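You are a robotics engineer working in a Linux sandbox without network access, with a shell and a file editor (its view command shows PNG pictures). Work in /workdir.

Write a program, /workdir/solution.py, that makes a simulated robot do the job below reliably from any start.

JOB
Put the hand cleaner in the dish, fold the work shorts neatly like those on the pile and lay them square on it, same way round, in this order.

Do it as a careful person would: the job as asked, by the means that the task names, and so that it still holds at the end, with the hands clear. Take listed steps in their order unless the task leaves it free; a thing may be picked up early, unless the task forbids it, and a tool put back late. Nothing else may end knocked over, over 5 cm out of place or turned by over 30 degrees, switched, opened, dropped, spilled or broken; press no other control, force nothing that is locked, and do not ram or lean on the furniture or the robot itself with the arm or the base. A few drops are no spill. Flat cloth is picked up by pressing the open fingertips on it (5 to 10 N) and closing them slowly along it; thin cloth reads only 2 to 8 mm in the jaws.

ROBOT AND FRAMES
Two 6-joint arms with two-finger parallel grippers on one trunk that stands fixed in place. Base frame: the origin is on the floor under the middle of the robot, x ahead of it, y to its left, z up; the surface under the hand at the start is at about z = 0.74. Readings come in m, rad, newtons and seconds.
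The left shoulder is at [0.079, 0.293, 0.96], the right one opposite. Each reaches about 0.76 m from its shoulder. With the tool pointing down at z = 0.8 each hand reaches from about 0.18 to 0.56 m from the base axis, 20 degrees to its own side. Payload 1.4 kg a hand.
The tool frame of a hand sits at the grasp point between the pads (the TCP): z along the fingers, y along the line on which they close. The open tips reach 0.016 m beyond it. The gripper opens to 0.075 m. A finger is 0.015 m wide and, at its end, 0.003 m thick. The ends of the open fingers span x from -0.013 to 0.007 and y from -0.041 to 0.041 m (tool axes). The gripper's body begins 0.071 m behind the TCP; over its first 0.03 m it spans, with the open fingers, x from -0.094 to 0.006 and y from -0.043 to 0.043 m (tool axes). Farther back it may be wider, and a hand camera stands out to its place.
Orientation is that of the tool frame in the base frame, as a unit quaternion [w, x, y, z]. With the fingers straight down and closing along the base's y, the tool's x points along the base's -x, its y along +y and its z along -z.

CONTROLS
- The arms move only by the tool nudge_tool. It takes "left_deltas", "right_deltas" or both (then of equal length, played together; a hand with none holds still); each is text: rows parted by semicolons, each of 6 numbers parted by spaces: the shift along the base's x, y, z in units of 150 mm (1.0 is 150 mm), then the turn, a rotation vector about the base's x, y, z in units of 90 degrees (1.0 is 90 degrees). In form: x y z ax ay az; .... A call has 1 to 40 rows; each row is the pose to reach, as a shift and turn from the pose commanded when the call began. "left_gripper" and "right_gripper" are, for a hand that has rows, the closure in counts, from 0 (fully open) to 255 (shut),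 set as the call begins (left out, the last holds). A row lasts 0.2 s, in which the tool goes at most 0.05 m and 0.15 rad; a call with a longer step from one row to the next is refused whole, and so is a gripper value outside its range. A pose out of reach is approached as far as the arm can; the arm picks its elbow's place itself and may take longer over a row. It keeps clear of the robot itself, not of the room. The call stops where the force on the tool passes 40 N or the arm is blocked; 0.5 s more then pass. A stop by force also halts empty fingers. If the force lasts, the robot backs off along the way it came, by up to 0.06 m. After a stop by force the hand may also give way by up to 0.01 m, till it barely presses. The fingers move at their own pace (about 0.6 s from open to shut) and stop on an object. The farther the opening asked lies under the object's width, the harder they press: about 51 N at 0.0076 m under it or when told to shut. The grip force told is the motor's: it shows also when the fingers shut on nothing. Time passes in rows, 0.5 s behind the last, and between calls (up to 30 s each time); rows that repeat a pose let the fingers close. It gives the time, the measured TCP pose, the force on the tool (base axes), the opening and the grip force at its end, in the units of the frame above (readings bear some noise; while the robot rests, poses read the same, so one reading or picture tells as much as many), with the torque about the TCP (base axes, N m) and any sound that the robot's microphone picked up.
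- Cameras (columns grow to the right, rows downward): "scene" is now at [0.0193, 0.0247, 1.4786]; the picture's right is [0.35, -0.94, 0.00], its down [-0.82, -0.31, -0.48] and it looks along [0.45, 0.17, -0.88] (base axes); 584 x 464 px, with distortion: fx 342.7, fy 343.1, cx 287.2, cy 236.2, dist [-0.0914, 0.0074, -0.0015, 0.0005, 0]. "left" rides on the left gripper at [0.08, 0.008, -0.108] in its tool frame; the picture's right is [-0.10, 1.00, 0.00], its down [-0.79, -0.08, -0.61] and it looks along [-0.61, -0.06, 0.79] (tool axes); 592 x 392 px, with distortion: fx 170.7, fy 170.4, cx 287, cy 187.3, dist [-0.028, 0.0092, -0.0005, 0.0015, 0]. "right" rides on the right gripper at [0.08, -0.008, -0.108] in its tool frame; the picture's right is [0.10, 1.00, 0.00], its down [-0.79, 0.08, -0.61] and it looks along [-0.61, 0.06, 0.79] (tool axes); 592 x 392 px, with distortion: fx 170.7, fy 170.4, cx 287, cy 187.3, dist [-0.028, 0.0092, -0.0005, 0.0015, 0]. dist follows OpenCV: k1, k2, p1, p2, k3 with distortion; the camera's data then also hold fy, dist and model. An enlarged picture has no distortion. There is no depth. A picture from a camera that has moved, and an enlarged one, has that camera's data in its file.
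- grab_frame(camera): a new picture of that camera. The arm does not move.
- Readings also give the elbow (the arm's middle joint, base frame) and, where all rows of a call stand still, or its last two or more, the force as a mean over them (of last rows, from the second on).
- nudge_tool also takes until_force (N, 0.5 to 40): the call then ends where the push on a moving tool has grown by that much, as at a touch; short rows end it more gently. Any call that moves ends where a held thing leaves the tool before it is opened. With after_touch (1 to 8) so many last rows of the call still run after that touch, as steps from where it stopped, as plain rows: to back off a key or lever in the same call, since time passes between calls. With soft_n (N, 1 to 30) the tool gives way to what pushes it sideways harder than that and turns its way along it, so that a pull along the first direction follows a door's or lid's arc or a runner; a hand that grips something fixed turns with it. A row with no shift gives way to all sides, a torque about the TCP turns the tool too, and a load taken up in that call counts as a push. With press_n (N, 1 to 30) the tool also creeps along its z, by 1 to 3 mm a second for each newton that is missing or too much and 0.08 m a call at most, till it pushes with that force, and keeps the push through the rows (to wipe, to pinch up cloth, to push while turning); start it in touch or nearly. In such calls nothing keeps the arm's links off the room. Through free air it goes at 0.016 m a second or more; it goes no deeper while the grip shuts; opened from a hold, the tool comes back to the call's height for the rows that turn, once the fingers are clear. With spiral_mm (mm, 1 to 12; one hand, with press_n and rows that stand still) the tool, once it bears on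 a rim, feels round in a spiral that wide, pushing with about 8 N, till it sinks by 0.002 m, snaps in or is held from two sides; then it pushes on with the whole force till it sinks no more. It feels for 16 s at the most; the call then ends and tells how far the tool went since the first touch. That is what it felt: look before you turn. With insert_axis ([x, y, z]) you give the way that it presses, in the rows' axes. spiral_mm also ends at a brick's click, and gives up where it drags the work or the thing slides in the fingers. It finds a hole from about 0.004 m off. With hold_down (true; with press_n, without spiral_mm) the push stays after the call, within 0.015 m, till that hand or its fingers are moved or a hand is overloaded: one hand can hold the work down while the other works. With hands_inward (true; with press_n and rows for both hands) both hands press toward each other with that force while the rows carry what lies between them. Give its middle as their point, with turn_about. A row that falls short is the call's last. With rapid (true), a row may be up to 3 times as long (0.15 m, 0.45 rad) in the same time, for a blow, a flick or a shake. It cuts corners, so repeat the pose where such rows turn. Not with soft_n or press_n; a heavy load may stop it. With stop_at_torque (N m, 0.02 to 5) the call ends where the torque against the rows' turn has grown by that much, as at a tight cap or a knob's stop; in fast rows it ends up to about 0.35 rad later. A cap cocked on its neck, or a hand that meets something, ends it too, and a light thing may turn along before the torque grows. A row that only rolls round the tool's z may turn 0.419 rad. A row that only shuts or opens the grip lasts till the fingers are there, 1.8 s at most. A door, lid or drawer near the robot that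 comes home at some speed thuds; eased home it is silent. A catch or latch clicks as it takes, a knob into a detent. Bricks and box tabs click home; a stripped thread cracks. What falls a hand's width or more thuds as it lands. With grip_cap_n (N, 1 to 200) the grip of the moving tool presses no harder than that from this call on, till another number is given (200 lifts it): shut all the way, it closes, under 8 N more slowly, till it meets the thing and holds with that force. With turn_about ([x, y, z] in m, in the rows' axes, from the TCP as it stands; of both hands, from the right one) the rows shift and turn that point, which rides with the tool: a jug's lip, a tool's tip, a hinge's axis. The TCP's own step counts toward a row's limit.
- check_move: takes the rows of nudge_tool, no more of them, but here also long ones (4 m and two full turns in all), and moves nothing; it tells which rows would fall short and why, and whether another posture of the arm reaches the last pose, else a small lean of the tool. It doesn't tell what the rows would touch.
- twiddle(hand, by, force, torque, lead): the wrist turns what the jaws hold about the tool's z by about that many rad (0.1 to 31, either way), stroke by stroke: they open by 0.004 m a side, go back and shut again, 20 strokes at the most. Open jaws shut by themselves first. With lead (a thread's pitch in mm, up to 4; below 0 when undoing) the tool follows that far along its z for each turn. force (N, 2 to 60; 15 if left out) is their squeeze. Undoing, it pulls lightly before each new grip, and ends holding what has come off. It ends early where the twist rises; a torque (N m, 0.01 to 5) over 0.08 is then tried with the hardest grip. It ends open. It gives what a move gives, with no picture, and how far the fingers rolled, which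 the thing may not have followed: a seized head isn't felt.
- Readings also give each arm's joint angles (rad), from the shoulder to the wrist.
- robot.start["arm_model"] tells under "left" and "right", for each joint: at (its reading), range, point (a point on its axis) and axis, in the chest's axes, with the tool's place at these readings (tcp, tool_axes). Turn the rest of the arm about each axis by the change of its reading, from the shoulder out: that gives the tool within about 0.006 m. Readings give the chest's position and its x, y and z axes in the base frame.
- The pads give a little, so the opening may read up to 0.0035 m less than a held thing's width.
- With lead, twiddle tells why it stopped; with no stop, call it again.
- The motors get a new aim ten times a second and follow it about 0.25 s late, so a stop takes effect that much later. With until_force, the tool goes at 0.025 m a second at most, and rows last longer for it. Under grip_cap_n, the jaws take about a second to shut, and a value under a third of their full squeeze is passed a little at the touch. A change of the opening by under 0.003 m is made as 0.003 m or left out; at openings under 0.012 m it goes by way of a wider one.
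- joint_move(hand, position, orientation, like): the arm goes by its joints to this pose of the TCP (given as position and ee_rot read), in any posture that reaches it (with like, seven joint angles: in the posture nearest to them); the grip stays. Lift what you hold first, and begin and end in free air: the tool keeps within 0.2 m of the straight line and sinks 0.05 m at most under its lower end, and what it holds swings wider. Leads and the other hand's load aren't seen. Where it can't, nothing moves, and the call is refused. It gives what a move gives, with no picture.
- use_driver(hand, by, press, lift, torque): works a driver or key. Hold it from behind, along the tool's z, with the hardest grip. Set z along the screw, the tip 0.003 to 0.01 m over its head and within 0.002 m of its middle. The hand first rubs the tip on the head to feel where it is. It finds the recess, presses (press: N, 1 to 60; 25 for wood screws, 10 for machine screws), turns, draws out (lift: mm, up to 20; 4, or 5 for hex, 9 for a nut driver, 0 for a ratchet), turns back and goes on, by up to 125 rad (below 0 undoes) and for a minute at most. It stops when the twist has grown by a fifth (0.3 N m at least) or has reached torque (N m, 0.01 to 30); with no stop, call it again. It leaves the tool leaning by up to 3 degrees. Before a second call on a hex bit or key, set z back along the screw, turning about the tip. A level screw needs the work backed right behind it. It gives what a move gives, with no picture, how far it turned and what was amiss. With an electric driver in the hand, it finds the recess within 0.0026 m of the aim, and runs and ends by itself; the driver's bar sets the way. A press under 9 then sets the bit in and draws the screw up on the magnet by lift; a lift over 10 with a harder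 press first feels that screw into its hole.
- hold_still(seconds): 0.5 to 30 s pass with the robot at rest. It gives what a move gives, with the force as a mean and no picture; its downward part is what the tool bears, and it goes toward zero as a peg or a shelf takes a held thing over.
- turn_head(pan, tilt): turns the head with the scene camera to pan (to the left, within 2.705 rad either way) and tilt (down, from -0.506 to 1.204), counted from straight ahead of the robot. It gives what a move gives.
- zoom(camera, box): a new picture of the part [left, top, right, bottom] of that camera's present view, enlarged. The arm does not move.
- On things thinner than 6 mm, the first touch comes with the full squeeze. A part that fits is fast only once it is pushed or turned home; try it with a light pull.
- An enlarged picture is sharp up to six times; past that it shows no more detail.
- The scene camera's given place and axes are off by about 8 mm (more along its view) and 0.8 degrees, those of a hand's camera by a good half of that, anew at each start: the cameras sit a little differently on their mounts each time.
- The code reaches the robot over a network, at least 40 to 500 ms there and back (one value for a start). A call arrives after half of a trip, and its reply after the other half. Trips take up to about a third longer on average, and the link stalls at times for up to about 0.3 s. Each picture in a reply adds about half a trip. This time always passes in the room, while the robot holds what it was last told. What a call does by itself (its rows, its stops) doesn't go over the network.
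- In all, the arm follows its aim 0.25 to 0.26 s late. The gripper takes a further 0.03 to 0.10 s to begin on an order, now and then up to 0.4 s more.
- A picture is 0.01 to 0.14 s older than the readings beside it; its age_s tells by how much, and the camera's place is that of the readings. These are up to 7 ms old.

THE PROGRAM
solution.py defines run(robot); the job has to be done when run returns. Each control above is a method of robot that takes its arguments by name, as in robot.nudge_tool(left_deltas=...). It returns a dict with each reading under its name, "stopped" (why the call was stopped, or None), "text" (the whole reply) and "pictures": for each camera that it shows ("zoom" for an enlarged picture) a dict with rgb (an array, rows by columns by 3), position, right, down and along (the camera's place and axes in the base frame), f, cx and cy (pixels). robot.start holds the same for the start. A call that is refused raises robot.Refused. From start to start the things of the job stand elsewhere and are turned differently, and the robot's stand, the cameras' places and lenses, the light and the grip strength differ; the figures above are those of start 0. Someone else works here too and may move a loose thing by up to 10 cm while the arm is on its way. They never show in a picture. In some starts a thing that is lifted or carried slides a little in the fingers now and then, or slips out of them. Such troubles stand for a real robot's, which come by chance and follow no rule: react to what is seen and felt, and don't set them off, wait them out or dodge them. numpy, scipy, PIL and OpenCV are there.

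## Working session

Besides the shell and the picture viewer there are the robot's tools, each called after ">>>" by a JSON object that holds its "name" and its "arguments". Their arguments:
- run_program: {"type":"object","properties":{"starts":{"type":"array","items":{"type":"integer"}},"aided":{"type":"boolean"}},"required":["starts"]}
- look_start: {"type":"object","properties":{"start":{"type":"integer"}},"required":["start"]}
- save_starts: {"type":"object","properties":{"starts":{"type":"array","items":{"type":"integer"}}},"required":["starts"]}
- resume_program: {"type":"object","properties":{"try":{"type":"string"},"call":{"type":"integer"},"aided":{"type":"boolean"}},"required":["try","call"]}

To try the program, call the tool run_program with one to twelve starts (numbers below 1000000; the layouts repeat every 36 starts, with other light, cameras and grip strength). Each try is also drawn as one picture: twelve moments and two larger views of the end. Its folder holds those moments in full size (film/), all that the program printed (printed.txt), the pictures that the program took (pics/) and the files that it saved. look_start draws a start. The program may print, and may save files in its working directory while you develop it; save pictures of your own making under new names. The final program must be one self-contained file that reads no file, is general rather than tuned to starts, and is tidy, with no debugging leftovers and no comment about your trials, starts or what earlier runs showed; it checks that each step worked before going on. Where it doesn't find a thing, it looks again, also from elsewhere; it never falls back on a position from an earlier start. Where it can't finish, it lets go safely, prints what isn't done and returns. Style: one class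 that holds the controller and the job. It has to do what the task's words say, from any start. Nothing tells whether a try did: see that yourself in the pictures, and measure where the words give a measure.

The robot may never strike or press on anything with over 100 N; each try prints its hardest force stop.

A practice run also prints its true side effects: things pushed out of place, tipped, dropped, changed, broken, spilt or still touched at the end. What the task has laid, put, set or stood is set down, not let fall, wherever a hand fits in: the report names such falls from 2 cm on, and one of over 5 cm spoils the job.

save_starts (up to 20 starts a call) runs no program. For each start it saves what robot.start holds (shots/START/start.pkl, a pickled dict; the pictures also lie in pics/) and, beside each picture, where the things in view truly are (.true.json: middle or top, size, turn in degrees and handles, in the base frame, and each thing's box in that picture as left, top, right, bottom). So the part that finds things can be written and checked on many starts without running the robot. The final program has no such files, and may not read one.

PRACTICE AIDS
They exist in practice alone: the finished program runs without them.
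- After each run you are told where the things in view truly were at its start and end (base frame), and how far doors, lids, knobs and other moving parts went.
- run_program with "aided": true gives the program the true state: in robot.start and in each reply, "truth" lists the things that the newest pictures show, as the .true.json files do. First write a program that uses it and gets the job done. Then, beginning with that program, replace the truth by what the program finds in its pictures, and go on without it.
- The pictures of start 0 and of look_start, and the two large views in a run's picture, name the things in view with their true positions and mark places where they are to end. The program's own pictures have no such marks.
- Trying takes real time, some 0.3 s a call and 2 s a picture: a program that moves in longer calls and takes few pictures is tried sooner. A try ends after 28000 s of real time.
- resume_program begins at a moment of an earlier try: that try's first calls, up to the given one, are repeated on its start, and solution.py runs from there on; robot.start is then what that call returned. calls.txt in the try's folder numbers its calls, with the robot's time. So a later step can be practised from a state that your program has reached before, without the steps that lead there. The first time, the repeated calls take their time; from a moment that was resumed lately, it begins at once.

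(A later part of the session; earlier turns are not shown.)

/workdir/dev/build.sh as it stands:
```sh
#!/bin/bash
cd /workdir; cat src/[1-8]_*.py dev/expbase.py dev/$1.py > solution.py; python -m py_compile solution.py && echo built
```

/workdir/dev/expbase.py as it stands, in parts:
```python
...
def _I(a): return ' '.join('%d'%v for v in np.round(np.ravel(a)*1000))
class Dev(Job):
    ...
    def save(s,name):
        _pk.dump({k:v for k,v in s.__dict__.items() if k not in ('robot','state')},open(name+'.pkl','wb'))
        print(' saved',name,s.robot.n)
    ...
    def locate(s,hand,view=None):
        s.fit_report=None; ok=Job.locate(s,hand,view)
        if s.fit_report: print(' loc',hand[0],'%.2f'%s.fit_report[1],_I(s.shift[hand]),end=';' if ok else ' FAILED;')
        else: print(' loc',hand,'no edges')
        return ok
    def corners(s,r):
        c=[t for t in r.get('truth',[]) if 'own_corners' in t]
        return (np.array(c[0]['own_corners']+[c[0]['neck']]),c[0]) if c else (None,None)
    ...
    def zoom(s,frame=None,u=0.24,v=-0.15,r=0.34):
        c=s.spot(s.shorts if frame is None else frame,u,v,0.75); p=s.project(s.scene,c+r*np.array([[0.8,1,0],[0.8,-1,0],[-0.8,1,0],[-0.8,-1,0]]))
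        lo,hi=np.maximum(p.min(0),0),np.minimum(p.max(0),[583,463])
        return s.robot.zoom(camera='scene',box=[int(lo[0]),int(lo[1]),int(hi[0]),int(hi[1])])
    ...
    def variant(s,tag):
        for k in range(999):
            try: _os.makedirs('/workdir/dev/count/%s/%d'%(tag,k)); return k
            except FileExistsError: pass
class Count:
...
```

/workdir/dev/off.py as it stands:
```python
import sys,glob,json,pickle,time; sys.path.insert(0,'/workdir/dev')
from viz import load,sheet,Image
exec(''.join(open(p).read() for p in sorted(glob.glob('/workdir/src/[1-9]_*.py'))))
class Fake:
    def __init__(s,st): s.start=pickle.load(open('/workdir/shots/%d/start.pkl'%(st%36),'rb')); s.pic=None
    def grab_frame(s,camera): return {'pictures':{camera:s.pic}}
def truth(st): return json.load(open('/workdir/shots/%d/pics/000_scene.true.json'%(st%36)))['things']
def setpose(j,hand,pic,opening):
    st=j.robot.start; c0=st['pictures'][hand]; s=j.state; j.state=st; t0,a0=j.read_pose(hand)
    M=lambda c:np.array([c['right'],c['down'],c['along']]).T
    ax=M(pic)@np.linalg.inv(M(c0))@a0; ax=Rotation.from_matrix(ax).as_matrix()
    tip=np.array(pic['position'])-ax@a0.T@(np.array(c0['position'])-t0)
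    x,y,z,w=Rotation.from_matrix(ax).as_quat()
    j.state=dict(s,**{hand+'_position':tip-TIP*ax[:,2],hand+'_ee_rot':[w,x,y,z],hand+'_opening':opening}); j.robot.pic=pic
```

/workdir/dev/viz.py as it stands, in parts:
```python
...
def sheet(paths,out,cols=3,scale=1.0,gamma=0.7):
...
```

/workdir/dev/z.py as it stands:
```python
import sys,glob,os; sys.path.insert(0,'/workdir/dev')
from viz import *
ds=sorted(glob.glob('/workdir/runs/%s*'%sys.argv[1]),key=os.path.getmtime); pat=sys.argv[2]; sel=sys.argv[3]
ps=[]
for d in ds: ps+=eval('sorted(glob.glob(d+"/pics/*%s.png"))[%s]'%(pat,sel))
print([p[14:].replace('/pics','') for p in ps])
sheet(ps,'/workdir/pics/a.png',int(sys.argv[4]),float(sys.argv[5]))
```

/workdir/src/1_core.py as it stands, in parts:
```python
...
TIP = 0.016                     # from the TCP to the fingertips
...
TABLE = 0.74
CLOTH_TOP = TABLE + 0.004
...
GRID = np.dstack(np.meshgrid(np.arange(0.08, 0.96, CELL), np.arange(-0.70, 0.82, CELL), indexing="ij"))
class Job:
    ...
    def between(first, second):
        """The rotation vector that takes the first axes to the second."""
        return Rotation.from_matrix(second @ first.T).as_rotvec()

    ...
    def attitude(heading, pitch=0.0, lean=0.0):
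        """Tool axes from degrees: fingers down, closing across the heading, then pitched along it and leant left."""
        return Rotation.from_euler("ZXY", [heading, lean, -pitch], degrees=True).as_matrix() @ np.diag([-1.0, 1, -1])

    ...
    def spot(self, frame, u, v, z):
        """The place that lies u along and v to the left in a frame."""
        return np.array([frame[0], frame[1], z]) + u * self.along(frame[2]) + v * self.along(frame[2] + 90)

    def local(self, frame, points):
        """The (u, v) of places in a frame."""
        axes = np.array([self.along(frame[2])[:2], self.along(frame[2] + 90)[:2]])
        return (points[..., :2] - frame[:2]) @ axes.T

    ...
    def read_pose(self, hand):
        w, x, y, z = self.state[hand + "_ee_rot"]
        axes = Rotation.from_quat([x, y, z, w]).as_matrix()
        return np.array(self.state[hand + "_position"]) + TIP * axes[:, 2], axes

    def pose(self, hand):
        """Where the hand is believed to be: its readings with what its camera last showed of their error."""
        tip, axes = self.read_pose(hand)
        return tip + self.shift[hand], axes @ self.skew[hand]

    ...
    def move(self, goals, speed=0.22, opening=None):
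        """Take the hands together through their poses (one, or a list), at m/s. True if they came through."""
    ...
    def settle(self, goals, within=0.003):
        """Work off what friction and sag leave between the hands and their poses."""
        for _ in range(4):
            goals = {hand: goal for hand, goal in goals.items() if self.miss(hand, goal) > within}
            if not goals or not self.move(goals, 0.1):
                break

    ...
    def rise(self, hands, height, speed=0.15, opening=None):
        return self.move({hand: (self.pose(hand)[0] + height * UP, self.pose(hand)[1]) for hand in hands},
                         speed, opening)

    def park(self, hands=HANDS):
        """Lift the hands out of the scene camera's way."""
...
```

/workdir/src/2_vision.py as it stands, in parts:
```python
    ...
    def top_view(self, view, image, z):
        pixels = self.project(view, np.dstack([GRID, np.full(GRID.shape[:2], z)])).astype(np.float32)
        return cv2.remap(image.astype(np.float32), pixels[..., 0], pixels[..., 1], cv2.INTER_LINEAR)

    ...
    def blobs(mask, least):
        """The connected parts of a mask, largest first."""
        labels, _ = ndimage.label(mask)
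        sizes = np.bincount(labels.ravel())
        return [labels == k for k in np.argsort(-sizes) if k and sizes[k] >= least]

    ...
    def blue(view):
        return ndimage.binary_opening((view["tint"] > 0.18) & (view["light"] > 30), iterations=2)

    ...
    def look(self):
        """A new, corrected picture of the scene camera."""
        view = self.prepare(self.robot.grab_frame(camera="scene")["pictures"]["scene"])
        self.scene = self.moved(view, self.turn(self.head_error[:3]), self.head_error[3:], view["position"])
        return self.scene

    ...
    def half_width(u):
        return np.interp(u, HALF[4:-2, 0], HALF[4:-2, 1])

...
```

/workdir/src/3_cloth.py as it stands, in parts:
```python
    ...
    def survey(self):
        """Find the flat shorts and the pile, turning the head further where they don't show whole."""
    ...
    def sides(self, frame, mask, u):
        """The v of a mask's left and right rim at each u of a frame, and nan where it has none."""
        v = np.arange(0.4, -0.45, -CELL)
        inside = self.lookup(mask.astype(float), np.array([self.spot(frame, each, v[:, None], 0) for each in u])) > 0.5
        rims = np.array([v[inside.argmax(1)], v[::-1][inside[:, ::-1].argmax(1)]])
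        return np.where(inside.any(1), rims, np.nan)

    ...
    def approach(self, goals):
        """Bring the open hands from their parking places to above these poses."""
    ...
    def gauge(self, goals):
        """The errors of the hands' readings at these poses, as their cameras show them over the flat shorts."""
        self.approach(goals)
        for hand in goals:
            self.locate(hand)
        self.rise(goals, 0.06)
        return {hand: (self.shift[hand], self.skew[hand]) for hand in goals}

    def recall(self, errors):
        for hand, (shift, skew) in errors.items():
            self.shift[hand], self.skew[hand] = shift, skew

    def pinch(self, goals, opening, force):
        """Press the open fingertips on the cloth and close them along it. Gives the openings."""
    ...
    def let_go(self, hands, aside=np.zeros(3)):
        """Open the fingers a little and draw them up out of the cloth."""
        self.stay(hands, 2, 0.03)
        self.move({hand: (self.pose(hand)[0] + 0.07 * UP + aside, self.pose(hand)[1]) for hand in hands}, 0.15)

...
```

>>> {"name": "run_program", "arguments": {"starts": [0,5,25,32,17,10], "aided": true}}

```text
start 0: the program ran to its end; ended at 135 s after 92 calls; force stops 0; side effects: none; picture: runs/030_start0/film.png
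truly, at the start (base frame, m): hand cleaner middle [0.409, -0.25, 0.798], turned -87.0 degrees; dish top [0.661, -0.146, 0.744], turned -82.0 degrees; blue work shorts middle [0.5, 0.342, 0.743], its own corners (two of the hem, then the upper outer ends) [[0.238, 0.639, 0.746], [0.288, 0.007, 0.746], [0.756, 0.163, 0.747], [0.725, 0.554, 0.751]], the middle of its top edge [0.741, 0.361, 0.742], 100% lying open; folded blue shorts middle [0.416, -0.293, 0.764], turned -86.0 degrees; folded blue shorts middle [0.397, -0.294, 0.748], turned -88.0 degrees; dish middle [0.661, -0.146, 0.75], turned -82.0 degrees
truly, at the end (base frame, m): hand cleaner middle [0.659, -0.148, 0.77], turned -72.0 degrees; dish top [0.661, -0.146, 0.744], turned -82.0 degrees; blue work shorts middle [0.384, -0.272, 0.781], its own corners (two of the hem, then the upper outer ends) [[0.428, -0.447, 0.772], [0.463, -0.454, 0.776], [0.548, -0.337, 0.777], [0.537, -0.3, 0.795]], the middle of its top edge [0.538, -0.138, 0.778], 33% lying open; folded blue shorts middle [0.416, -0.293, 0.764], turned -86.0 degrees
layout 0 (0.055, 0.01, 12) jar True saved jar 29
 loc l 0.99 10 -2 5; loc l 1.00 4 1 5; loc r 0.83 5 -3 -1; loc l 0.98 4 2 1; hover 49 276 z757 op55.1; pinch 52 276 z743 op7.5; laid 29 -251 z765 op3.7;
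 HALF hem 19 11 waist 2 33 top 0.769 slid -25 -1 -0.1 seen yaw err 0.7; crease 5 16 saved half 56
 hover 198 -40 z762 op75.1 | 201 -260 z765 op74.8; pinch 210 -38 z748 op8.5 | 210 -242 z747 op7.1; saved held 63
   waistband [ 0.302 -0.013] near [ 0.058 -0.012] [ 0.06  -0.046  0.059 -0.268]
   waistband [ 0.284 -0.008] near [ 0.033 -0.005] [ 0.034 -0.039  0.032 -0.26 ]
   waistband [ 0.274 -0.008] near [ 0.019 -0.003] [ 0.023 -0.036  0.021 -0.258]
 RESULT hems 140 -312 / 175 -322 waists 259 -173 / 268 -211 neck 272 -12 top 0.808

start 5: the program ran to its end; ended at 159 s after 131 calls; force stops 0; side effects: work shorts is still touched; picture: runs/030_start5/film.png
truly, at the start (base frame, m): hand cleaner middle [0.306, -0.27, 0.798], turned -90.0 degrees; dish top [0.568, -0.177, 0.744], turned -89.0 degrees; blue work shorts middle [0.46, 0.252, 0.743], its own corners (two of the hem, then the upper outer ends) [[0.182, 0.534, 0.747], [0.267, -0.095, 0.746], [0.726, 0.088, 0.747], [0.673, 0.477, 0.751]], the middle of its top edge [0.7, 0.284, 0.742], 100% lying open; folded blue shorts middle [0.31, -0.314, 0.764], turned -89.0 degrees; folded blue shorts middle [0.29, -0.317, 0.748], turned -92.0 degrees; dish middle [0.568, -0.177, 0.75], turned -89.0 degrees
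truly, at the end (base frame, m): hand cleaner middle [0.567, -0.18, 0.77], turned -30.0 degrees; dish top [0.568, -0.177, 0.744], turned -89.0 degrees; blue work shorts middle [0.281, -0.304, 0.782], its own corners (two of the hem, then the upper outer ends) [[0.316, -0.466, 0.771], [0.324, -0.496, 0.779], [0.43, -0.397, 0.777], [0.419, -0.364, 0.794]], the middle of its top edge [0.452, -0.201, 0.775], 31% lying open; folded blue shorts middle [0.308, -0.314, 0.764], turned -89.0 degrees
eet the robot's body; short by 0
 ! 115 left hand out of reach, approached as far as the arm can: row 1 (row 1: the arm would meet the robot's body; short by 0.
 ! 115 right hand out of reach, approached as far as the arm can: row 1 (row 1: the arm would meet the robot's body; short by 0
 ! 116 left hand out of reach, approached as far as the arm can: row 1 (row 1: the arm would meet the robot's body; short by 0.
 ! 116 right hand out of reach, approached as far as the arm can: row 1 (row 1: the arm would meet the robot's body; short by 0
 ! 117 left hand out of reach, approached as far as the arm can: row 1 (row 1: the arm would meet the robot's body; short by 0.
 ! 117 right hand out of reach, approached as far as the arm can: row 1 (row 1: the arm would meet the robot's body; short by 0
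 ! 118 left hand out of reach, approached as far as the arm can: row 1 (row 1: the arm would meet the robot's body; short by 0.
 ! 118 right hand out of reach, approached as far as the arm can: row 1 (row 1: the arm would meet the robot's body; short by 0
 ! 119 left hand out of reach, approached as far as the arm can: row 1 (row 1: the arm would meet the robot's body; short by 0.
 ! 119 right hand out of reach, approached as far as the arm can: row 1 (row 1: the arm would meet the robot's body; short by 0
 ! 120 left hand out of reach, approached as far as the arm can: row 1 (row 1: the arm would meet the robot's body; short by 0.
 ! 120 right hand out of reach, approached as far as the arm can: row 1 (row 1: the arm would meet the robot's body; short by 0
   waistband [ 0.279 -0.046] near [-0.006  0.022] [ 0.044 -0.048  0.007 -0.246]
 ! 123 left hand out of reach, approached as far as the arm can: row 1 (row 1: the arm would meet the robot's body; short by 0.
 ! 124 left hand out of reach, approached as far as the arm can: row 1 (row 1: the arm would meet the robot's body; short by 0.
 ! 125 left hand out of reach, approached as far as the arm can: row 1 (row 1: the arm would meet the robot's body; short by 0.
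 ! 126 left hand out of reach, approached as far as the arm can: row 1 (row 1: the arm would meet the robot's body; short by 0.
 ! 127 left hand out of reach, approached as far as the arm can: row 1 (row 1: the arm would meet the robot's body; short by 0.
 ! 128 left hand out of reach, approached as far as the arm can: row 1 (row 1: the arm would meet the robot's body; short by 0.
 RESULT hems 142 -310 / 150 -340 waists 247 -210 / 258 -243 neck 283 -47 top 0.818

start 25: the program ran to its end; ended at 195 s after 124 calls; force stops 0; side effects: none; picture: runs/030_start25/film.png
truly, at the start (base frame, m): hand cleaner middle [0.41, -0.282, 0.798], turned -88.0 degrees; dish top [0.719, -0.133, 0.744], turned -68.0 degrees; blue work shorts middle [0.518, 0.19, 0.743], its own corners (two of the hem, then the upper outer ends) [[0.264, 0.494, 0.746], [0.297, -0.139, 0.746], [0.77, 0.004, 0.747], [0.749, 0.396, 0.751]], the middle of its top edge [0.76, 0.202, 0.742], 100% lying open; folded blue shorts middle [0.416, -0.326, 0.764], turned -86.0 degrees; folded blue shorts middle [0.397, -0.327, 0.748], turned -89.0 degrees
truly, at the end (base frame, m): hand cleaner middle [0.72, -0.132, 0.77], turned -67.0 degrees; dish top [0.719, -0.133, 0.744], turned -68.0 degrees; blue work shorts middle [0.395, -0.309, 0.781], its own corners (two of the hem, then the upper outer ends) [[0.484, -0.456, 0.773], [0.505, -0.461, 0.763], [0.55, -0.377, 0.775], [0.543, -0.344, 0.79]], the middle of its top edge [0.539, -0.178, 0.778], 31% lying open; folded blue shorts middle [0.416, -0.326, 0.764], turned -86.0 degrees
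layout 25 (0.075, 0.01, 12) jar True saved jar 60
 loc l 1.00 -9 -15 5; loc l 0.99 -12 -5 1; loc r 0.96 -21 -4 5; loc l 0.90 -14 -7 0; hover 49 264 z757 op75.0; pinch 53 263 z747 op4.3; laid 31 -234 z768 op4.2;
 HALF hem 13 22 waist 2 34 top 0.769 slid -28 3 1.0 seen yaw err 0.2; crease 13 24 saved half 86
 hover 201 -41 z764 op74.7 | 199 -260 z760 op75.0; pinch 208 -41 z743 op6.6 | 213 -250 z749 op9.0; saved held 97
   waistband [ 0.302 -0.016] near [ 0.058 -0.012] [ 0.061 -0.054  0.06  -0.278]
   waistband [ 0.284 -0.013] near [ 0.032 -0.004] [ 0.035 -0.045  0.037 -0.269]
   waistband [ 0.271 -0.009] near [ 0.019 -0.001] [ 0.019 -0.041  0.022 -0.265]
 RESULT hems 198 -292 / 218 -299 waists 264 -185 / 269 -218 neck 272 -19 top 0.801

start 32: the program ran to its end; ended at 129 s after 88 calls; force stops 0; side effects: none; picture: runs/030_start32/film.png
truly, at the start (base frame, m): hand cleaner middle [0.308, -0.231, 0.798], turned -90.0 degrees; dish top [0.552, -0.072, 0.744], turned -53.0 degrees; blue work shorts middle [0.418, 0.29, 0.743], its own corners (two of the hem, then the upper outer ends) [[0.164, 0.594, 0.746], [0.197, -0.039, 0.746], [0.67, 0.104, 0.747], [0.649, 0.497, 0.751]], the middle of its top edge [0.66, 0.302, 0.742], 100% lying open; folded blue shorts middle [0.312, -0.275, 0.764], turned -89.0 degrees; folded blue shorts middle [0.293, -0.278, 0.748], turned -92.0 degrees; dish middle [0.552, -0.072, 0.75], turned -53.0 degrees
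truly, at the end (base frame, m): hand cleaner middle [0.552, -0.072, 0.77], turned -33.0 degrees; dish top [0.552, -0.072, 0.744], turned -53.0 degrees; blue work shorts middle [0.286, -0.258, 0.781], its own corners (two of the hem, then the upper outer ends) [[0.326, -0.42, 0.774], [0.379, -0.415, 0.776], [0.445, -0.338, 0.776], [0.444, -0.305, 0.792]], the middle of its top edge [0.447, -0.139, 0.774], 32% lying open
layout 32 (0.055, 0.01, 12) jar True saved jar 26
 loc l 0.99 -4 -3 -1; loc l 0.99 2 -1 5; loc r 1.00 -5 0 2; loc l 1.00 2 9 2; hover 49 275 z757 op55.1; pinch 50 272 z752 op3.6; laid 29 -254 z766 op3.3;
 HALF hem 18 5 waist 1 29 top 0.766 slid -30 -12 1.0 seen yaw err 0.4; crease 5 16 saved half 53
 hover 201 -38 z765 op74.9 | 200 -259 z765 op74.9; pinch 200 -37 z757 op7.3 | 212 -244 z746 op6.6; saved held 59
   waistband [ 0.3   -0.019] near [ 0.058 -0.012] [ 0.063 -0.045  0.06  -0.267]
 ! 77 left hand out of reach, approached as far as the arm can: row 1 (row 1: the arm would meet the robot's body; short by 0.
   waistband [ 0.282 -0.155] near [ 0.032 -0.003] [ 0.037 -0.04   0.033 -0.259]
 ! 79 left hand out of reach, approached as far as the arm can: row 1 (row 1: the arm would meet the robot's body; short by 0.
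 ! 80 left hand out of reach, approached as far as the arm can: row 1 (row 1: the arm would meet the robot's body; short by 0.
 ! 81 left hand out of reach, approached as far as the arm can: row 1 (row 1: the arm would meet the robot's body; short by 0.
 ! 82 left hand out of reach, approached as far as the arm can: row 1 (row 1: the arm would meet the robot's body; short by 0.
   waistband None near [0.02  0.006] [ 0.032 -0.036  0.02  -0.249]
 RESULT hems 150 -303 / 204 -299 waists 270 -190 / 271 -223 neck 276 -24 top 0.812

start 17: the program ran to its end; ended at 141 s after 90 calls; force stops 0; side effects: none; picture: runs/030_start17/film.png
truly, at the start (base frame, m): hand cleaner middle [0.374, -0.354, 0.798], turned -91.0 degrees; dish top [0.623, -0.23, 0.744], turned -93.0 degrees; blue work shorts middle [0.468, 0.14, 0.743], its own corners (two of the hem, then the upper outer ends) [[0.214, 0.444, 0.746], [0.247, -0.189, 0.746], [0.72, -0.046, 0.747], [0.699, 0.347, 0.751]], the middle of its top edge [0.71, 0.152, 0.742], 100% lying open; folded blue shorts middle [0.378, -0.398, 0.764], turned -90.0 degrees; folded blue shorts middle [0.358, -0.4, 0.748], turned -92.0 degrees
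truly, at the end (base frame, m): hand cleaner middle [0.62, -0.231, 0.77], turned -52.0 degrees; dish top [0.623, -0.23, 0.744], turned -93.0 degrees; blue work shorts middle [0.347, -0.366, 0.782], its own corners (two of the hem, then the upper outer ends) [[0.39, -0.477, 0.774], [0.454, -0.514, 0.773], [0.509, -0.435, 0.777], [0.506, -0.395, 0.789]], the middle of its top edge [0.493, -0.236, 0.775], 31% lying open; folded blue shorts middle [0.377, -0.398, 0.764], turned -90.0 degrees; folded blue shorts middle [0.358, -0.4, 0.748], turned -92.0 degrees
layout 17 (0.075, 0.01, 12) jar True saved jar 28
 loc l 0.98 19 7 5; loc l 0.97 22 6 4; loc r 1.00 12 7 1; loc l 0.98 18 12 2; hover 50 264 z760 op75.0; pinch 44 264 z757 op4.1; laid 25 -232 z766 op4.1;
 HALF hem 13 81 waist -5 36 top 0.778 slid -25 5 0.0 seen yaw err 0.8; crease 1 18 saved half 54
 hover 200 -39 z764 op75.0 | 198 -260 z764 op74.9; pinch 208 -44 z747 op7.4 | 205 -248 z744 op6.9; saved held 60
   waistband [ 0.307 -0.004] near [ 0.058 -0.012] [ 0.06  -0.042  0.061 -0.267]
   waistband [0.289 0.004] near [ 0.034 -0.007] [ 0.035 -0.033  0.034 -0.26 ]
   waistband [ 0.268 -0.118] near [ 0.015 -0.01 ] [ 0.009 -0.035  0.008 -0.26 ]
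 RESULT hems 151 -237 / 215 -274 waists 267 -155 / 270 -195 neck 254 4 top 0.805

start 10: the program ran to its end; ended at 143 s after 85 calls; force stops 0; side effects: none; picture: runs/030_start10/film.png
truly, at the start (base frame, m): hand cleaner middle [0.42, -0.219, 0.798], turned -90.0 degrees; dish top [0.686, -0.098, 0.744], turned -111.0 degrees; blue work shorts middle [0.514, 0.341, 0.743], its own corners (two of the hem, then the upper outer ends) [[0.253, 0.639, 0.746], [0.301, 0.007, 0.746], [0.77, 0.162, 0.747], [0.739, 0.553, 0.751]], the middle of its top edge [0.755, 0.359, 0.742], 100% lying open; folded blue shorts middle [0.423, -0.263, 0.764], turned -89.0 degrees; folded blue shorts middle [0.404, -0.266, 0.748], turned -92.0 degrees; dish middle [0.686, -0.098, 0.75], turned -111.0 degrees
truly, at the end (base frame, m): hand cleaner middle [0.689, -0.097, 0.77], turned -85.0 degrees; dish top [0.686, -0.098, 0.744], turned -111.0 degrees; blue work shorts middle [0.442, -0.201, 0.781], its own corners (two of the hem, then the upper outer ends) [[0.444, -0.402, 0.773], [0.427, -0.107, 0.772], [0.578, -0.097, 0.743], [0.559, -0.328, 0.784]], the middle of its top edge [0.564, -0.138, 0.769], 35% lying open; folded blue shorts middle [0.423, -0.263, 0.764], turned -89.0 degrees
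layout 10 (0.05, -0.01, 10) jar True saved jar 27
 loc l 1.00 6 -6 0; loc l 1.00 4 -15 2; loc r 1.00 1 -17 1; loc l 0.95 15 -20 0; hover 50 300 z758 op50.0; pinch 51 300 z747 op2.4; laid 34 -279 z768 op2.4;
 HALF hem 3 37 waist -11 16 top 0.771 slid -19 -9 2.0 seen yaw err -0.2; crease 13 13 saved half 53
 hover 201 -40 z763 op75.0 | 201 -259 z762 op75.0; pinch 211 -39 z747 op10.0 | 216 -239 z745 op3.4; saved held 60
   waistband [0.298 0.077] near [ 0.058 -0.012] [ 0.058 -0.058  0.055 -0.273]
 ! 79 stopped in row 1 (left hand): the arm was blocked; the commanded pose is now the measured one
   waistband [0.275 0.074] near [ 0.041 -0.032] [ 0.04  -0.083  0.018 -0.272]
 RESULT hems 158 -297 / 146 -2 waists 274 -225 / 297 5 neck 282 -35 top 0.807
```

```bash
cd /workdir/dev; head -c 900 ../runs/030_start5/printed.txt; python res.py 030 -1: 6 0.66; cp ../pics/a.png ../pics/b.png; python z.py 030 zoom :1 6 0.5; python - <<'E'
from viz import *
a=np.array(Image.open('/workdir/pics/a.png')); f=np.array(Image.open('/workdir/pics/b.png'))
W=np.zeros((a.shape[0]+f.shape[0],max(a.shape[1],f.shape[1]),3),np.uint8); W[:a.shape[0],:a.shape[1]]=a; W[a.shape[0]:,:f.shape[1]]=f
Image.fromarray(W).save('/workdir/pics/a.png')
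E
```

```text
layout 5 (0.05, -0.01, 10) jar True saved jar 26
 loc l 1.00 6 0 1; loc l 0.99 6 8 7; loc r 1.00 5 6 -2; loc l 1.00 5 18 2; hover 49 297 z757 op50.1; pinch 49 294 z756 op2.4; laid 29 -283 z765 op2.4;
 HALF hem 9 36 waist -7 23 top 0.767 slid -18 -7 0.8 seen yaw err 0.7; crease 9 14 saved half 52
 hover 200 -39 z765 op75.0 | 199 -260 z761 op75.0; pinch 210 -42 z751 op7.8 | 212 -250 z746 op7.8; saved held 62
   waistband [ 0.299 -0.016] near [ 0.058 -0.012] [ 0.063 -0.049  0.061 -0.273]
 ! 79 left hand out of reach, approached as far as the arm can: row 3 (row 3: the arm would meet the robot's body; short by 0.
 ! 80 left hand out of reach, approached as far as the arm can: row 1 (row 1: the arm would meet the robot's body; short by 0.
 ! 81 left hand out of reach, approached as far as the arm can: row 1 (row 1: the arm would meet the robot's body; short by 0.
   waistband [ 0.284 -0.021] ['030_start0/068_zoom.png', '030_start10/066_zoom.png', '030_start32/065_zoom.png', '030_start17/067_zoom.png', '030_start25/105_zoom.png', '030_start5/062_zoom.png']
```

View /workdir/pics/a.png

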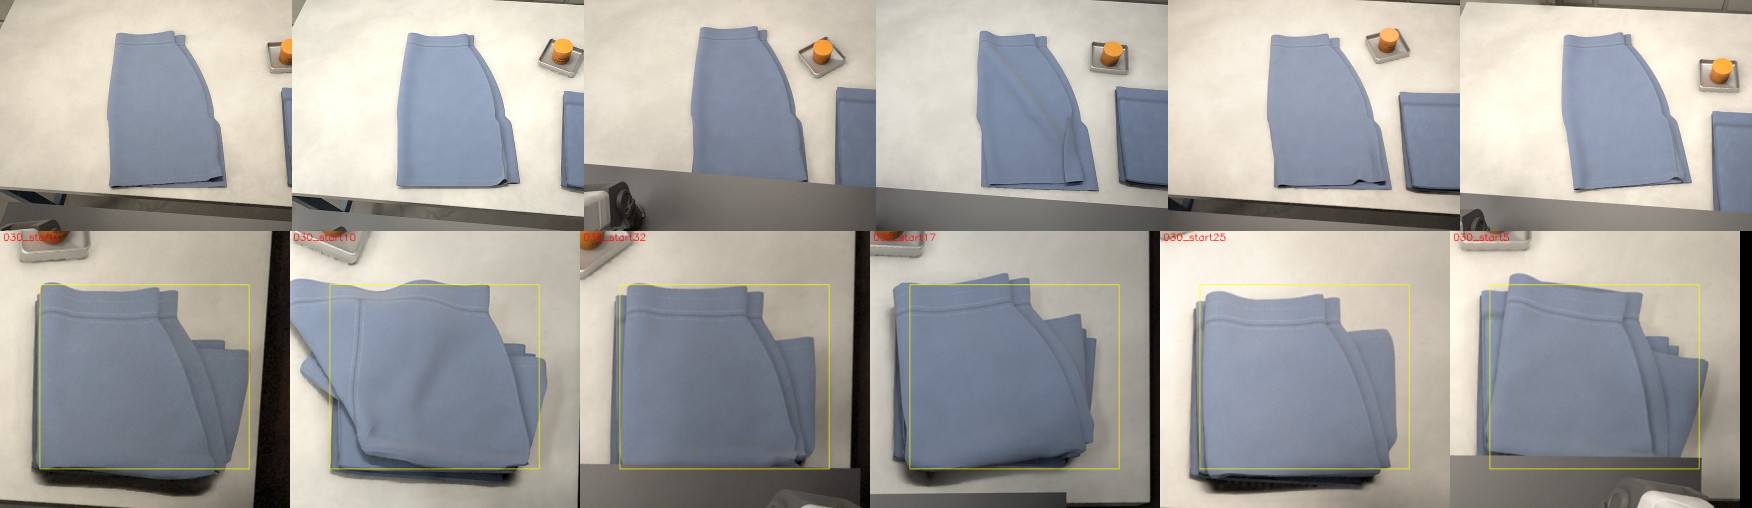

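```bash
cd /workdir/dev; python - <<'E'
from viz import *
import glob
ims=[]
for st in (0,10,32,17,25,5):
    d='/workdir/runs/030_start%d/pics/'%st; L=sorted(glob.glob(d+'*left.png'))[-1]; n=int(L.split('/')[-1][:3])
    S=d+'%03d_scene.png'%(n+1)
    a=np.array(Image.open(S).convert('RGB'))[90:350,110:430]; b=cv2.resize(np.array(Image.open(L).convert('RGB')),(320,212),interpolation=cv2.INTER_AREA)
    ims.append((255*(np.r_[a,b]/255.)**0.7).astype(np.uint8))
sheet(ims,'/workdir/pics/a.png',6,0.9)
E
```

```text
Traceback (most recent call last):
  File "<stdin>", line 7, in <module>
FileNotFoundError: [Errno 2] No such file or directory: '/workdir/runs/030_start17/pics/060_scene.png'
```

```bash
cd /workdir/dev; python - <<'E'
from viz import *
import glob
ims=[]
for st in (0,10,32,17,25,5):
    d='/workdir/runs/030_start%d/pics/'%st; L=sorted(glob.glob(d+'*left.png'))[-1]
    S=[p for p in sorted(glob.glob(d+'*scene.png')) if p>L][0]
    a=np.array(Image.open(S).convert('RGB'))[90:350,110:430]; b=cv2.resize(np.array(Image.open(L).convert('RGB')),(320,212),interpolation=cv2.INTER_AREA)
    ims.append((255*(np.r_[a,b]/255.)**0.7).astype(np.uint8))
sheet(ims,'/workdir/pics/a.png',6,0.9)
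E
```

```text
(no output)
```

View /workdir/pics/a.png

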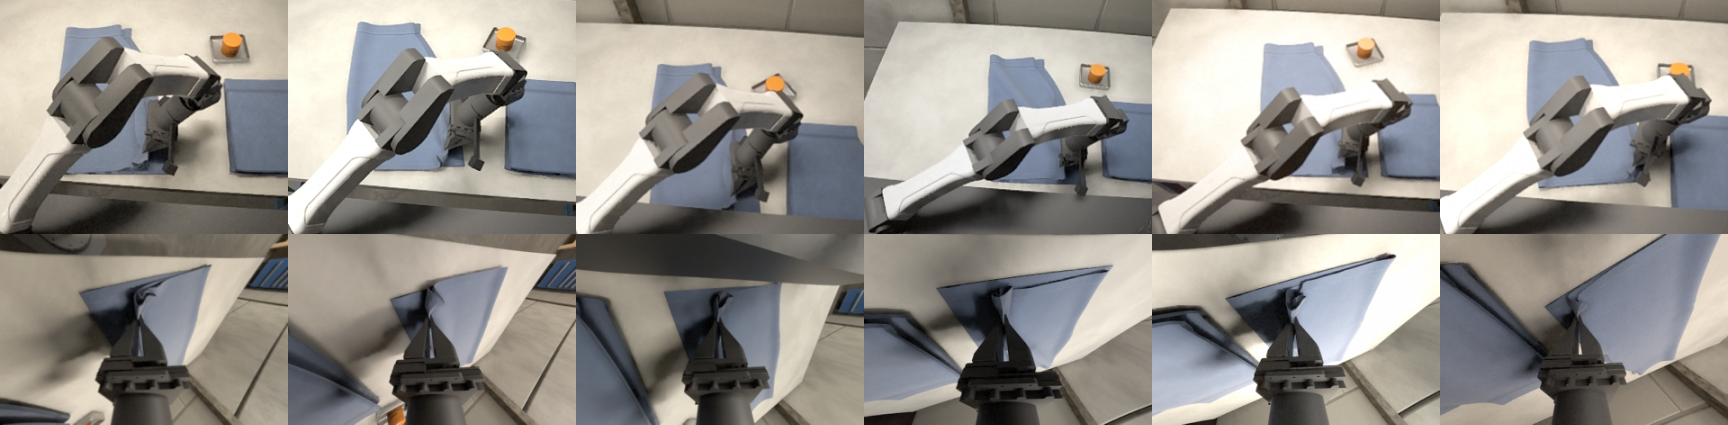

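```bash
cd /workdir; cat > dev/e7.py <<'E'
class D(Dev):
    def log(s,tag):
        r=s.robot.grab_frame(camera='scene'); P,t=s.corners(r); s.look()
        m=s.top_view(s.scene,s.blue(s.scene),CLOTH_TOP+0.008)>0.5
        m=s.blobs(m&(s.local(s.shorts,GRID)[...,0]>0.36)&(np.abs(s.local(s.shorts,GRID)[...,1]+0.08)<0.2),1)[0]
        far=np.percentile(s.local(s.shorts,GRID[m])[:,0],95); l,r=s.sides(s.shorts,m,far-np.array([0.02,0.03]))
        if P is None: print(' notruth'); return
        L=s.local(s.tf,P); print('\n',tag,'hand',_I(s.local(s.shorts,s.pose('left')[0])),'z%d'%(s.pose('left')[0][2]*1000),'hem',_I(L[0]-L[1]),'waist',_I(L[3]-L[2]),'low',_I(L[1]-[0,-0.317]),'/',_I(L[2]-[0.479,-0.196]),'seen',_I([far,l.mean(),r.mean(),(l-r).mean()]),end='')
    def flip(s,u,high,opening=0.048,margin=0.01,force=12,extra=0.01):
        yaw = s.shorts[2]; middle = s.half_width(u) - margin - opening / 2; end = middle - opening / 2 + extra
        def carry(u, v, z, lean):
            place = s.spot(s.shorts, u, v, z)
            return place, s.attitude(yaw, np.interp(place[0], [0.2, 0.28], [-28, 0]), lean)
        over = s.gauge({"left": carry(0.1, -end, CLOTH_TOP + 0.01, 30)})
        grip = {"left": (s.spot(s.shorts, u, middle, CLOTH_TOP), s.attitude(yaw))}
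        s.approach(grip); s.locate("left"); s.pinch(grip, opening, force)
        bow = [carry(u + 0.1 * np.sin(a), middle * np.cos(a), TABLE + 0.017 + 0.075 * np.sin(a), min(30, 38 * a)) for a in np.radians([30, 45, 60, 90, 120])]
        bow.append(carry(u+0.064,middle*np.cos(np.radians(140)),TABLE+max(high,0.065),30))
        s.move({"left": bow}, 0.15); s.recall(over); s.log('bow')
        drop=max(0,high-0.028)**2/0.5
        for du in (0.015,-0.005,-0.02,-0.035,-0.05):
            g={"left":carry(u+du,-end+drop,TABLE+high,30)}; s.move(g,0.1); s.settle(g,0.005); s.log('du%d'%(du*1000))
        g={"left":carry(u+du,-end,TABLE+0.028,30)}; s.move(g,0.1); s.let_go(["left"], np.array([0.02, -0.02, 0])); s.park(); s.log('end'); s.zoom()
    def probe(s):
        for hand,y in (('left',-0.16),('left',-0.25),('right',-0.40),('right',-0.48)):
            s.move({hand:[(np.array([0.38,0.3 if hand=='left' else -0.3,1.0]),s.attitude(0,25)),(np.array([0.27,y,0.9]),s.attitude(-90,20 if hand=='left' else 12))]})
            tip,ax=s.read_pose(hand); o=[]
            for pitch in ((15,30,45) if hand=='left' else (0,12,25)):
                for lean in (0,-15,-25,-35,-45):
                    rows=[(np.array([x,y,0.79]),s.attitude(-90,pitch,lean)) for x in np.arange(0.25,0.15,-0.005)]
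                    d='; '.join(' '.join('%.5f'%v for v in np.r_[(t-tip-TIP*(a-ax)[:,2])/0.15,s.between(ax,a)/(np.pi/2)]) for t,a in rows)
                    r=s.robot.check_move(**{hand+'_deltas':d})['text']; m=re.search(r'row (\d+)',r)
                    o.append('%d'%(255-5*int(m.group(1))+5) if m else '-')
                o.append('|')
            print(hand,y,' '.join(o))
            s.rise([hand],0.1); s.move({hand:(np.array([0.38,0.3 if hand=='left' else -0.3,1.0]),s.attitude(0,25))}); s.park()
        print(r[:300])
def run(robot):
    s=D(Count(robot)); s.survey(); k=s.variant('b')
    V=[(0.06,0.03),(0.06,0.06),(0.06,0.10),(0.08,0.06)][k%4]; print(V); s.flip(*V)
    if s.layout==3: s.probe()
E
dev/build.sh e7
```

```text
built
```

>>> {"name": "run_program", "arguments": {"starts": [3,11,16,24], "aided": true}}

```text
start 3: the program ran to its end; ended at 127 s after 116 calls; force stops 0; side effects: none; picture: runs/031_start3/film.png
truly, at the start (base frame, m): hand cleaner middle [0.367, -0.229, 0.798], turned -87.0 degrees; dish top [0.697, -0.221, 0.744], turned -113.0 degrees; blue work shorts middle [0.468, 0.24, 0.743], its own corners (two of the hem, then the upper outer ends) [[0.214, 0.544, 0.746], [0.247, -0.089, 0.746], [0.72, 0.054, 0.747], [0.699, 0.447, 0.751]], the middle of its top edge [0.71, 0.252, 0.742], 100% lying open; folded blue shorts middle [0.373, -0.272, 0.764], turned -86.0 degrees; folded blue shorts middle [0.355, -0.273, 0.748], turned -88.0 degrees
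truly, at the end (base frame, m): hand cleaner middle [0.367, -0.229, 0.798], turned -87.0 degrees; dish top [0.697, -0.221, 0.744], turned -113.0 degrees; blue work shorts middle [0.448, 0.075, 0.748], its own corners (two of the hem, then the upper outer ends) [[0.199, -0.025, 0.758], [0.238, -0.089, 0.742], [0.708, 0.06, 0.745], [0.65, -0.026, 0.75]], the middle of its top edge [0.687, 0.164, 0.757], 52% lying open; folded blue shorts middle [0.373, -0.272, 0.764], turned -86.0 degrees
(0.06, 0.1)
 loc l 1.00 7 4 2; loc l 1.00 -1 10 0; hover 60 277 z758 op48.0; pinch 55 270 z749 op3.5;
 bow hand 137 -212 z847 hem 95 143 waist 26 106 low 4 1 / -6 7 seen 492 51 -96 147
 du15 hand 75 -253 z839 hem 35 97 waist -9 0 low 1 1 / -5 6 seen 468 -3 -191 188
 du-5 hand 55 -255 z839 hem 16 96 waist -24 -29 low 0 0 / -5 6 seen 463 -16 -218 202
 du-20 hand 42 -254 z840 hem 4 97 waist -35 -46 low -1 0 / -6 6 seen 462 -23 -233 210
 du-35 hand 25 -255 z840 hem -12 95 waist -50 -66 low -3 0 / -6 6 seen 461 -34 -221 187
 du-50 hand 7 -251 z839 hem -28 95 waist -63 -83 low -8 1 / -10 6 seen 456 -45 -196 151
 end hand 179 102 z1197 hem -36 66 waist -62 -83 low -8 1 / -10 6 seen 456 -46 -196 150left -0.16 200 185 180 255 255 | 200 185 180 180 180 | 200 190 180 180 180 |
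left -0.25 255 255 255 255 255 | 210 190 255 255 255 | 210 195 185 185 185 |
right -0.4 230 205 205 200 195 | 230 210 205 200 200 | 230 210 205 205 200 |
right -0.48 - - - - - | - - - - - | - - - - - |
 ! 114 the right forearm leant on something, up to 11 N
 ! 114 stopped in row 3 (right hand): the arm was blocked; the commanded pose is now the measured one
every row is in reach

start 11: the program ran to its end; ended at 52 s after 41 calls; force stops 0; side effects: none; picture: runs/031_start11/film.png
truly, at the start (base frame, m): hand cleaner middle [0.426, -0.227, 0.798], turned -89.0 degrees; dish top [0.699, -0.101, 0.744], turned -59.0 degrees; blue work shorts middle [0.518, 0.24, 0.743], its own corners (two of the hem, then the upper outer ends) [[0.264, 0.544, 0.746], [0.297, -0.089, 0.746], [0.77, 0.054, 0.747], [0.749, 0.446, 0.751]], the middle of its top edge [0.76, 0.252, 0.742], 100% lying open; folded blue shorts middle [0.43, -0.271, 0.764], turned -88.0 degrees; folded blue shorts middle [0.411, -0.273, 0.748], turned -91.0 degrees
truly, at the end (base frame, m): hand cleaner middle [0.426, -0.227, 0.798], turned -89.0 degrees; dish top [0.699, -0.101, 0.744], turned -59.0 degrees; blue work shorts middle [0.493, 0.079, 0.745], its own corners (two of the hem, then the upper outer ends) [[0.246, -0.088, 0.761], [0.269, -0.101, 0.742], [0.744, 0.038, 0.744], [0.724, 0.016, 0.749]], the middle of its top edge [0.73, 0.209, 0.765], 51% lying open; folded blue shorts middle [0.43, -0.271, 0.764], turned -88.0 degrees
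(0.06, 0.03)
 loc l 0.99 -7 0 -1; loc l 0.95 -6 0 0; hover 58 279 z755 op48.0; pinch 61 279 z742 op3.6;
 bow hand 123 -210 z812 hem 63 121 waist 25 127 low 4 0 / -3 3 seen 489 55 -192 247
 du15 hand 74 -260 z772 hem 20 74 waist 4 41 low -2 -4 / -4 3 seen 473 13 -195 208
 du-5 hand 57 -263 z768 hem 9 76 waist -1 28 low -9 -6 / -10 -2 seen 465 3 -198 201
 du-20 hand 41 -264 z765 hem 7 81 waist -1 26 low -22 -7 / -21 -11 seen 457 -7 -208 201
 du-35 hand 27 -265 z767 hem 0 88 waist -10 6 low -25 -8 / -23 -14 seen 451 -21 -212 191
 du-50 hand 13 -268 z766 hem -6 95 waist -20 -19 low -27 -10 / -25 -15 seen 445 -34 -231 197
 end hand 135 112 z1192 hem -22 14 waist -21 -21 low -27 -11 / -25 -15 seen 445 -34 -234 200

start 16: the program ran to its end; ended at 64 s after 44 calls; force stops 0; side effects: none; picture: runs/031_start16/film.png
truly, at the start (base frame, m): hand cleaner middle [0.409, -0.234, 0.798], turned -88.0 degrees; dish top [0.633, -0.138, 0.744], turned -93.0 degrees; blue work shorts middle [0.518, 0.29, 0.743], its own corners (two of the hem, then the upper outer ends) [[0.264, 0.594, 0.746], [0.297, -0.039, 0.746], [0.77, 0.104, 0.747], [0.749, 0.497, 0.751]], the middle of its top edge [0.76, 0.303, 0.742], 100% lying open; folded blue shorts middle [0.414, -0.277, 0.764], turned -87.0 degrees; folded blue shorts middle [0.395, -0.279, 0.748], turned -90.0 degrees; dish middle [0.633, -0.138, 0.75], turned -93.0 degrees
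truly, at the end (base frame, m): hand cleaner middle [0.409, -0.234, 0.798], turned -88.0 degrees; dish top [0.633, -0.138, 0.744], turned -93.0 degrees; blue work shorts middle [0.505, 0.135, 0.745], its own corners (two of the hem, then the upper outer ends) [[0.249, -0.029, 0.757], [0.292, -0.046, 0.742], [0.762, 0.106, 0.745], [0.728, 0.057, 0.749]], the middle of its top edge [0.743, 0.25, 0.766], 53% lying open
(0.06, 0.06)
 loc l 0.99 15 -7 2; loc l 1.00 28 -16 1; hover 58 277 z756 op48.0; pinch 63 278 z745 op3.6;
 bow hand 111 -201 z810 hem 60 140 waist 24 135 low 3 0 / -2 2 seen 493 59 -122 181
 du15 hand 81 -271 z795 hem 41 89 waist 7 36 low -1 -4 / -3 2 seen 474 10 -195 205
 du-5 hand 55 -261 z799 hem 9 87 waist -4 12 low -1 -4 / -3 2 seen 471 -1 -195 194
 du-20 hand 40 -262 z801 hem -5 88 waist -17 -11 low -2 -5 / -3 2 seen 464 -13 -206 193
 du-35 hand 26 -260 z799 hem -18 92 waist -25 -28 low -2 -5 / -4 3 seen 463 -21 -223 202
 du-50 hand 11 -260 z801 hem -32 93 waist -36 -48 low -4 -6 / -6 2 seen 460 -30 -240 210
 end hand 103 76 z1196 hem -42 19 waist -36 -47 low -4 -7 / -6 2 seen 460 -30 -238 208

start 24: the program ran to its end; ended at 64 s after 45 calls; force stops 0; side effects: none; picture: runs/031_start24/film.png
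truly, at the start (base frame, m): hand cleaner middle [0.425, -0.244, 0.798], turned -89.0 degrees; dish top [0.691, -0.246, 0.744], turned -118.0 degrees; blue work shorts middle [0.518, 0.24, 0.743], its own corners (two of the hem, then the upper outer ends) [[0.264, 0.544, 0.746], [0.297, -0.089, 0.746], [0.77, 0.054, 0.747], [0.749, 0.446, 0.751]], the middle of its top edge [0.76, 0.252, 0.742], 100% lying open; folded blue shorts middle [0.43, -0.287, 0.764], turned -87.0 degrees; folded blue shorts middle [0.411, -0.289, 0.748], turned -90.0 degrees
truly, at the end (base frame, m): hand cleaner middle [0.425, -0.244, 0.798], turned -89.0 degrees; dish top [0.691, -0.246, 0.744], turned -118.0 degrees; blue work shorts middle [0.505, 0.075, 0.746], its own corners (two of the hem, then the upper outer ends) [[0.252, -0.107, 0.749], [0.289, -0.089, 0.742], [0.761, 0.058, 0.745], [0.725, -0.014, 0.749]], the middle of its top edge [0.743, 0.175, 0.762], 55% lying open
(0.08, 0.06)
 loc l 1.00 7 -8 5; loc l 1.00 10 5 1; hover 79 275 z756 op48.0; pinch 83 274 z745 op3.4;
 bow hand 138 -216 z814 hem 73 109 waist 23 102 low 5 2 / -5 6 seen 486 46 -192 238
 du15 hand 92 -258 z799 hem 28 80 waist -2 18 low 2 1 / -5 5 seen 471 2 -192 194
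 du-5 hand 73 -258 z799 hem 12 93 waist -13 -5 low -1 1 / -5 5 seen 467 -11 -198 187
 du-20 hand 62 -261 z801 hem 7 96 waist -20 -21 low -2 1 / -5 5 seen 464 -19 -213 194
 du-35 hand 48 -265 z799 hem 3 102 waist -31 -47 low -5 1 / -6 5 seen 461 -30 -238 208
 du-50 hand 35 -267 z796 hem -1 108 waist -40 -68 low -7 0 / -7 4 seen 460 -41 -256 215
 end hand 118 115 z1200 hem -38 -16 waist -39 -70 low -6 0 / -7 4 seen 459 -41 -259 218
```

```bash
cd /workdir/dev; python res.py 030_start0,030_start25,030_start32 -1: 3 1.3
```

```text
(no output)
```

View /workdir/pics/a.png

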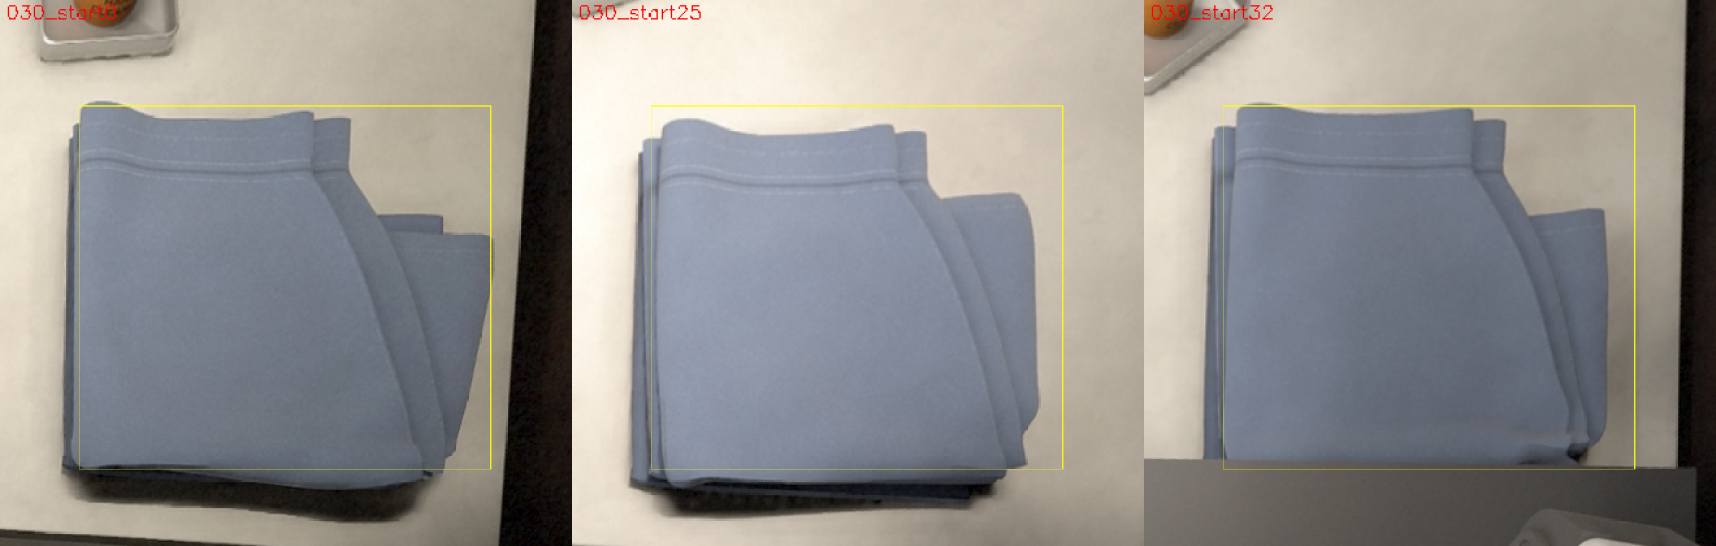

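```bash
cd /workdir/dev; ls ../runs/030_start25/pics/*.png | xargs -n1 basename | tr '\n' ' '; python - <<'E'
from viz import *
import glob
p=sorted(glob.glob('/workdir/runs/030_start25/pics/*.png'))
p=[q for q in p if 0<int(q.split('/')[-1][:3])<75 and 'left' not in q]
sheet(p,'/workdir/pics/a.png',5,0.55)
E
```

```text
000_left.png 000_right.png 000_scene.png 003_scene.png 006_right.png 009_right.png 012_right.png 016_right.png 021_right.png 031_scene.png 035_right.png 039_right.png 044_right.png 048_right.png 050_right.png 053_right.png 057_right.png 064_right.png 072_scene.png 075_left.png 079_left.png 080_right.png 085_left.png 098_left.png 099_scene.png 104_scene.png 105_zoom.png 136_scene.png 139_scene.png 142_scene.png 147_zoom.png 
```

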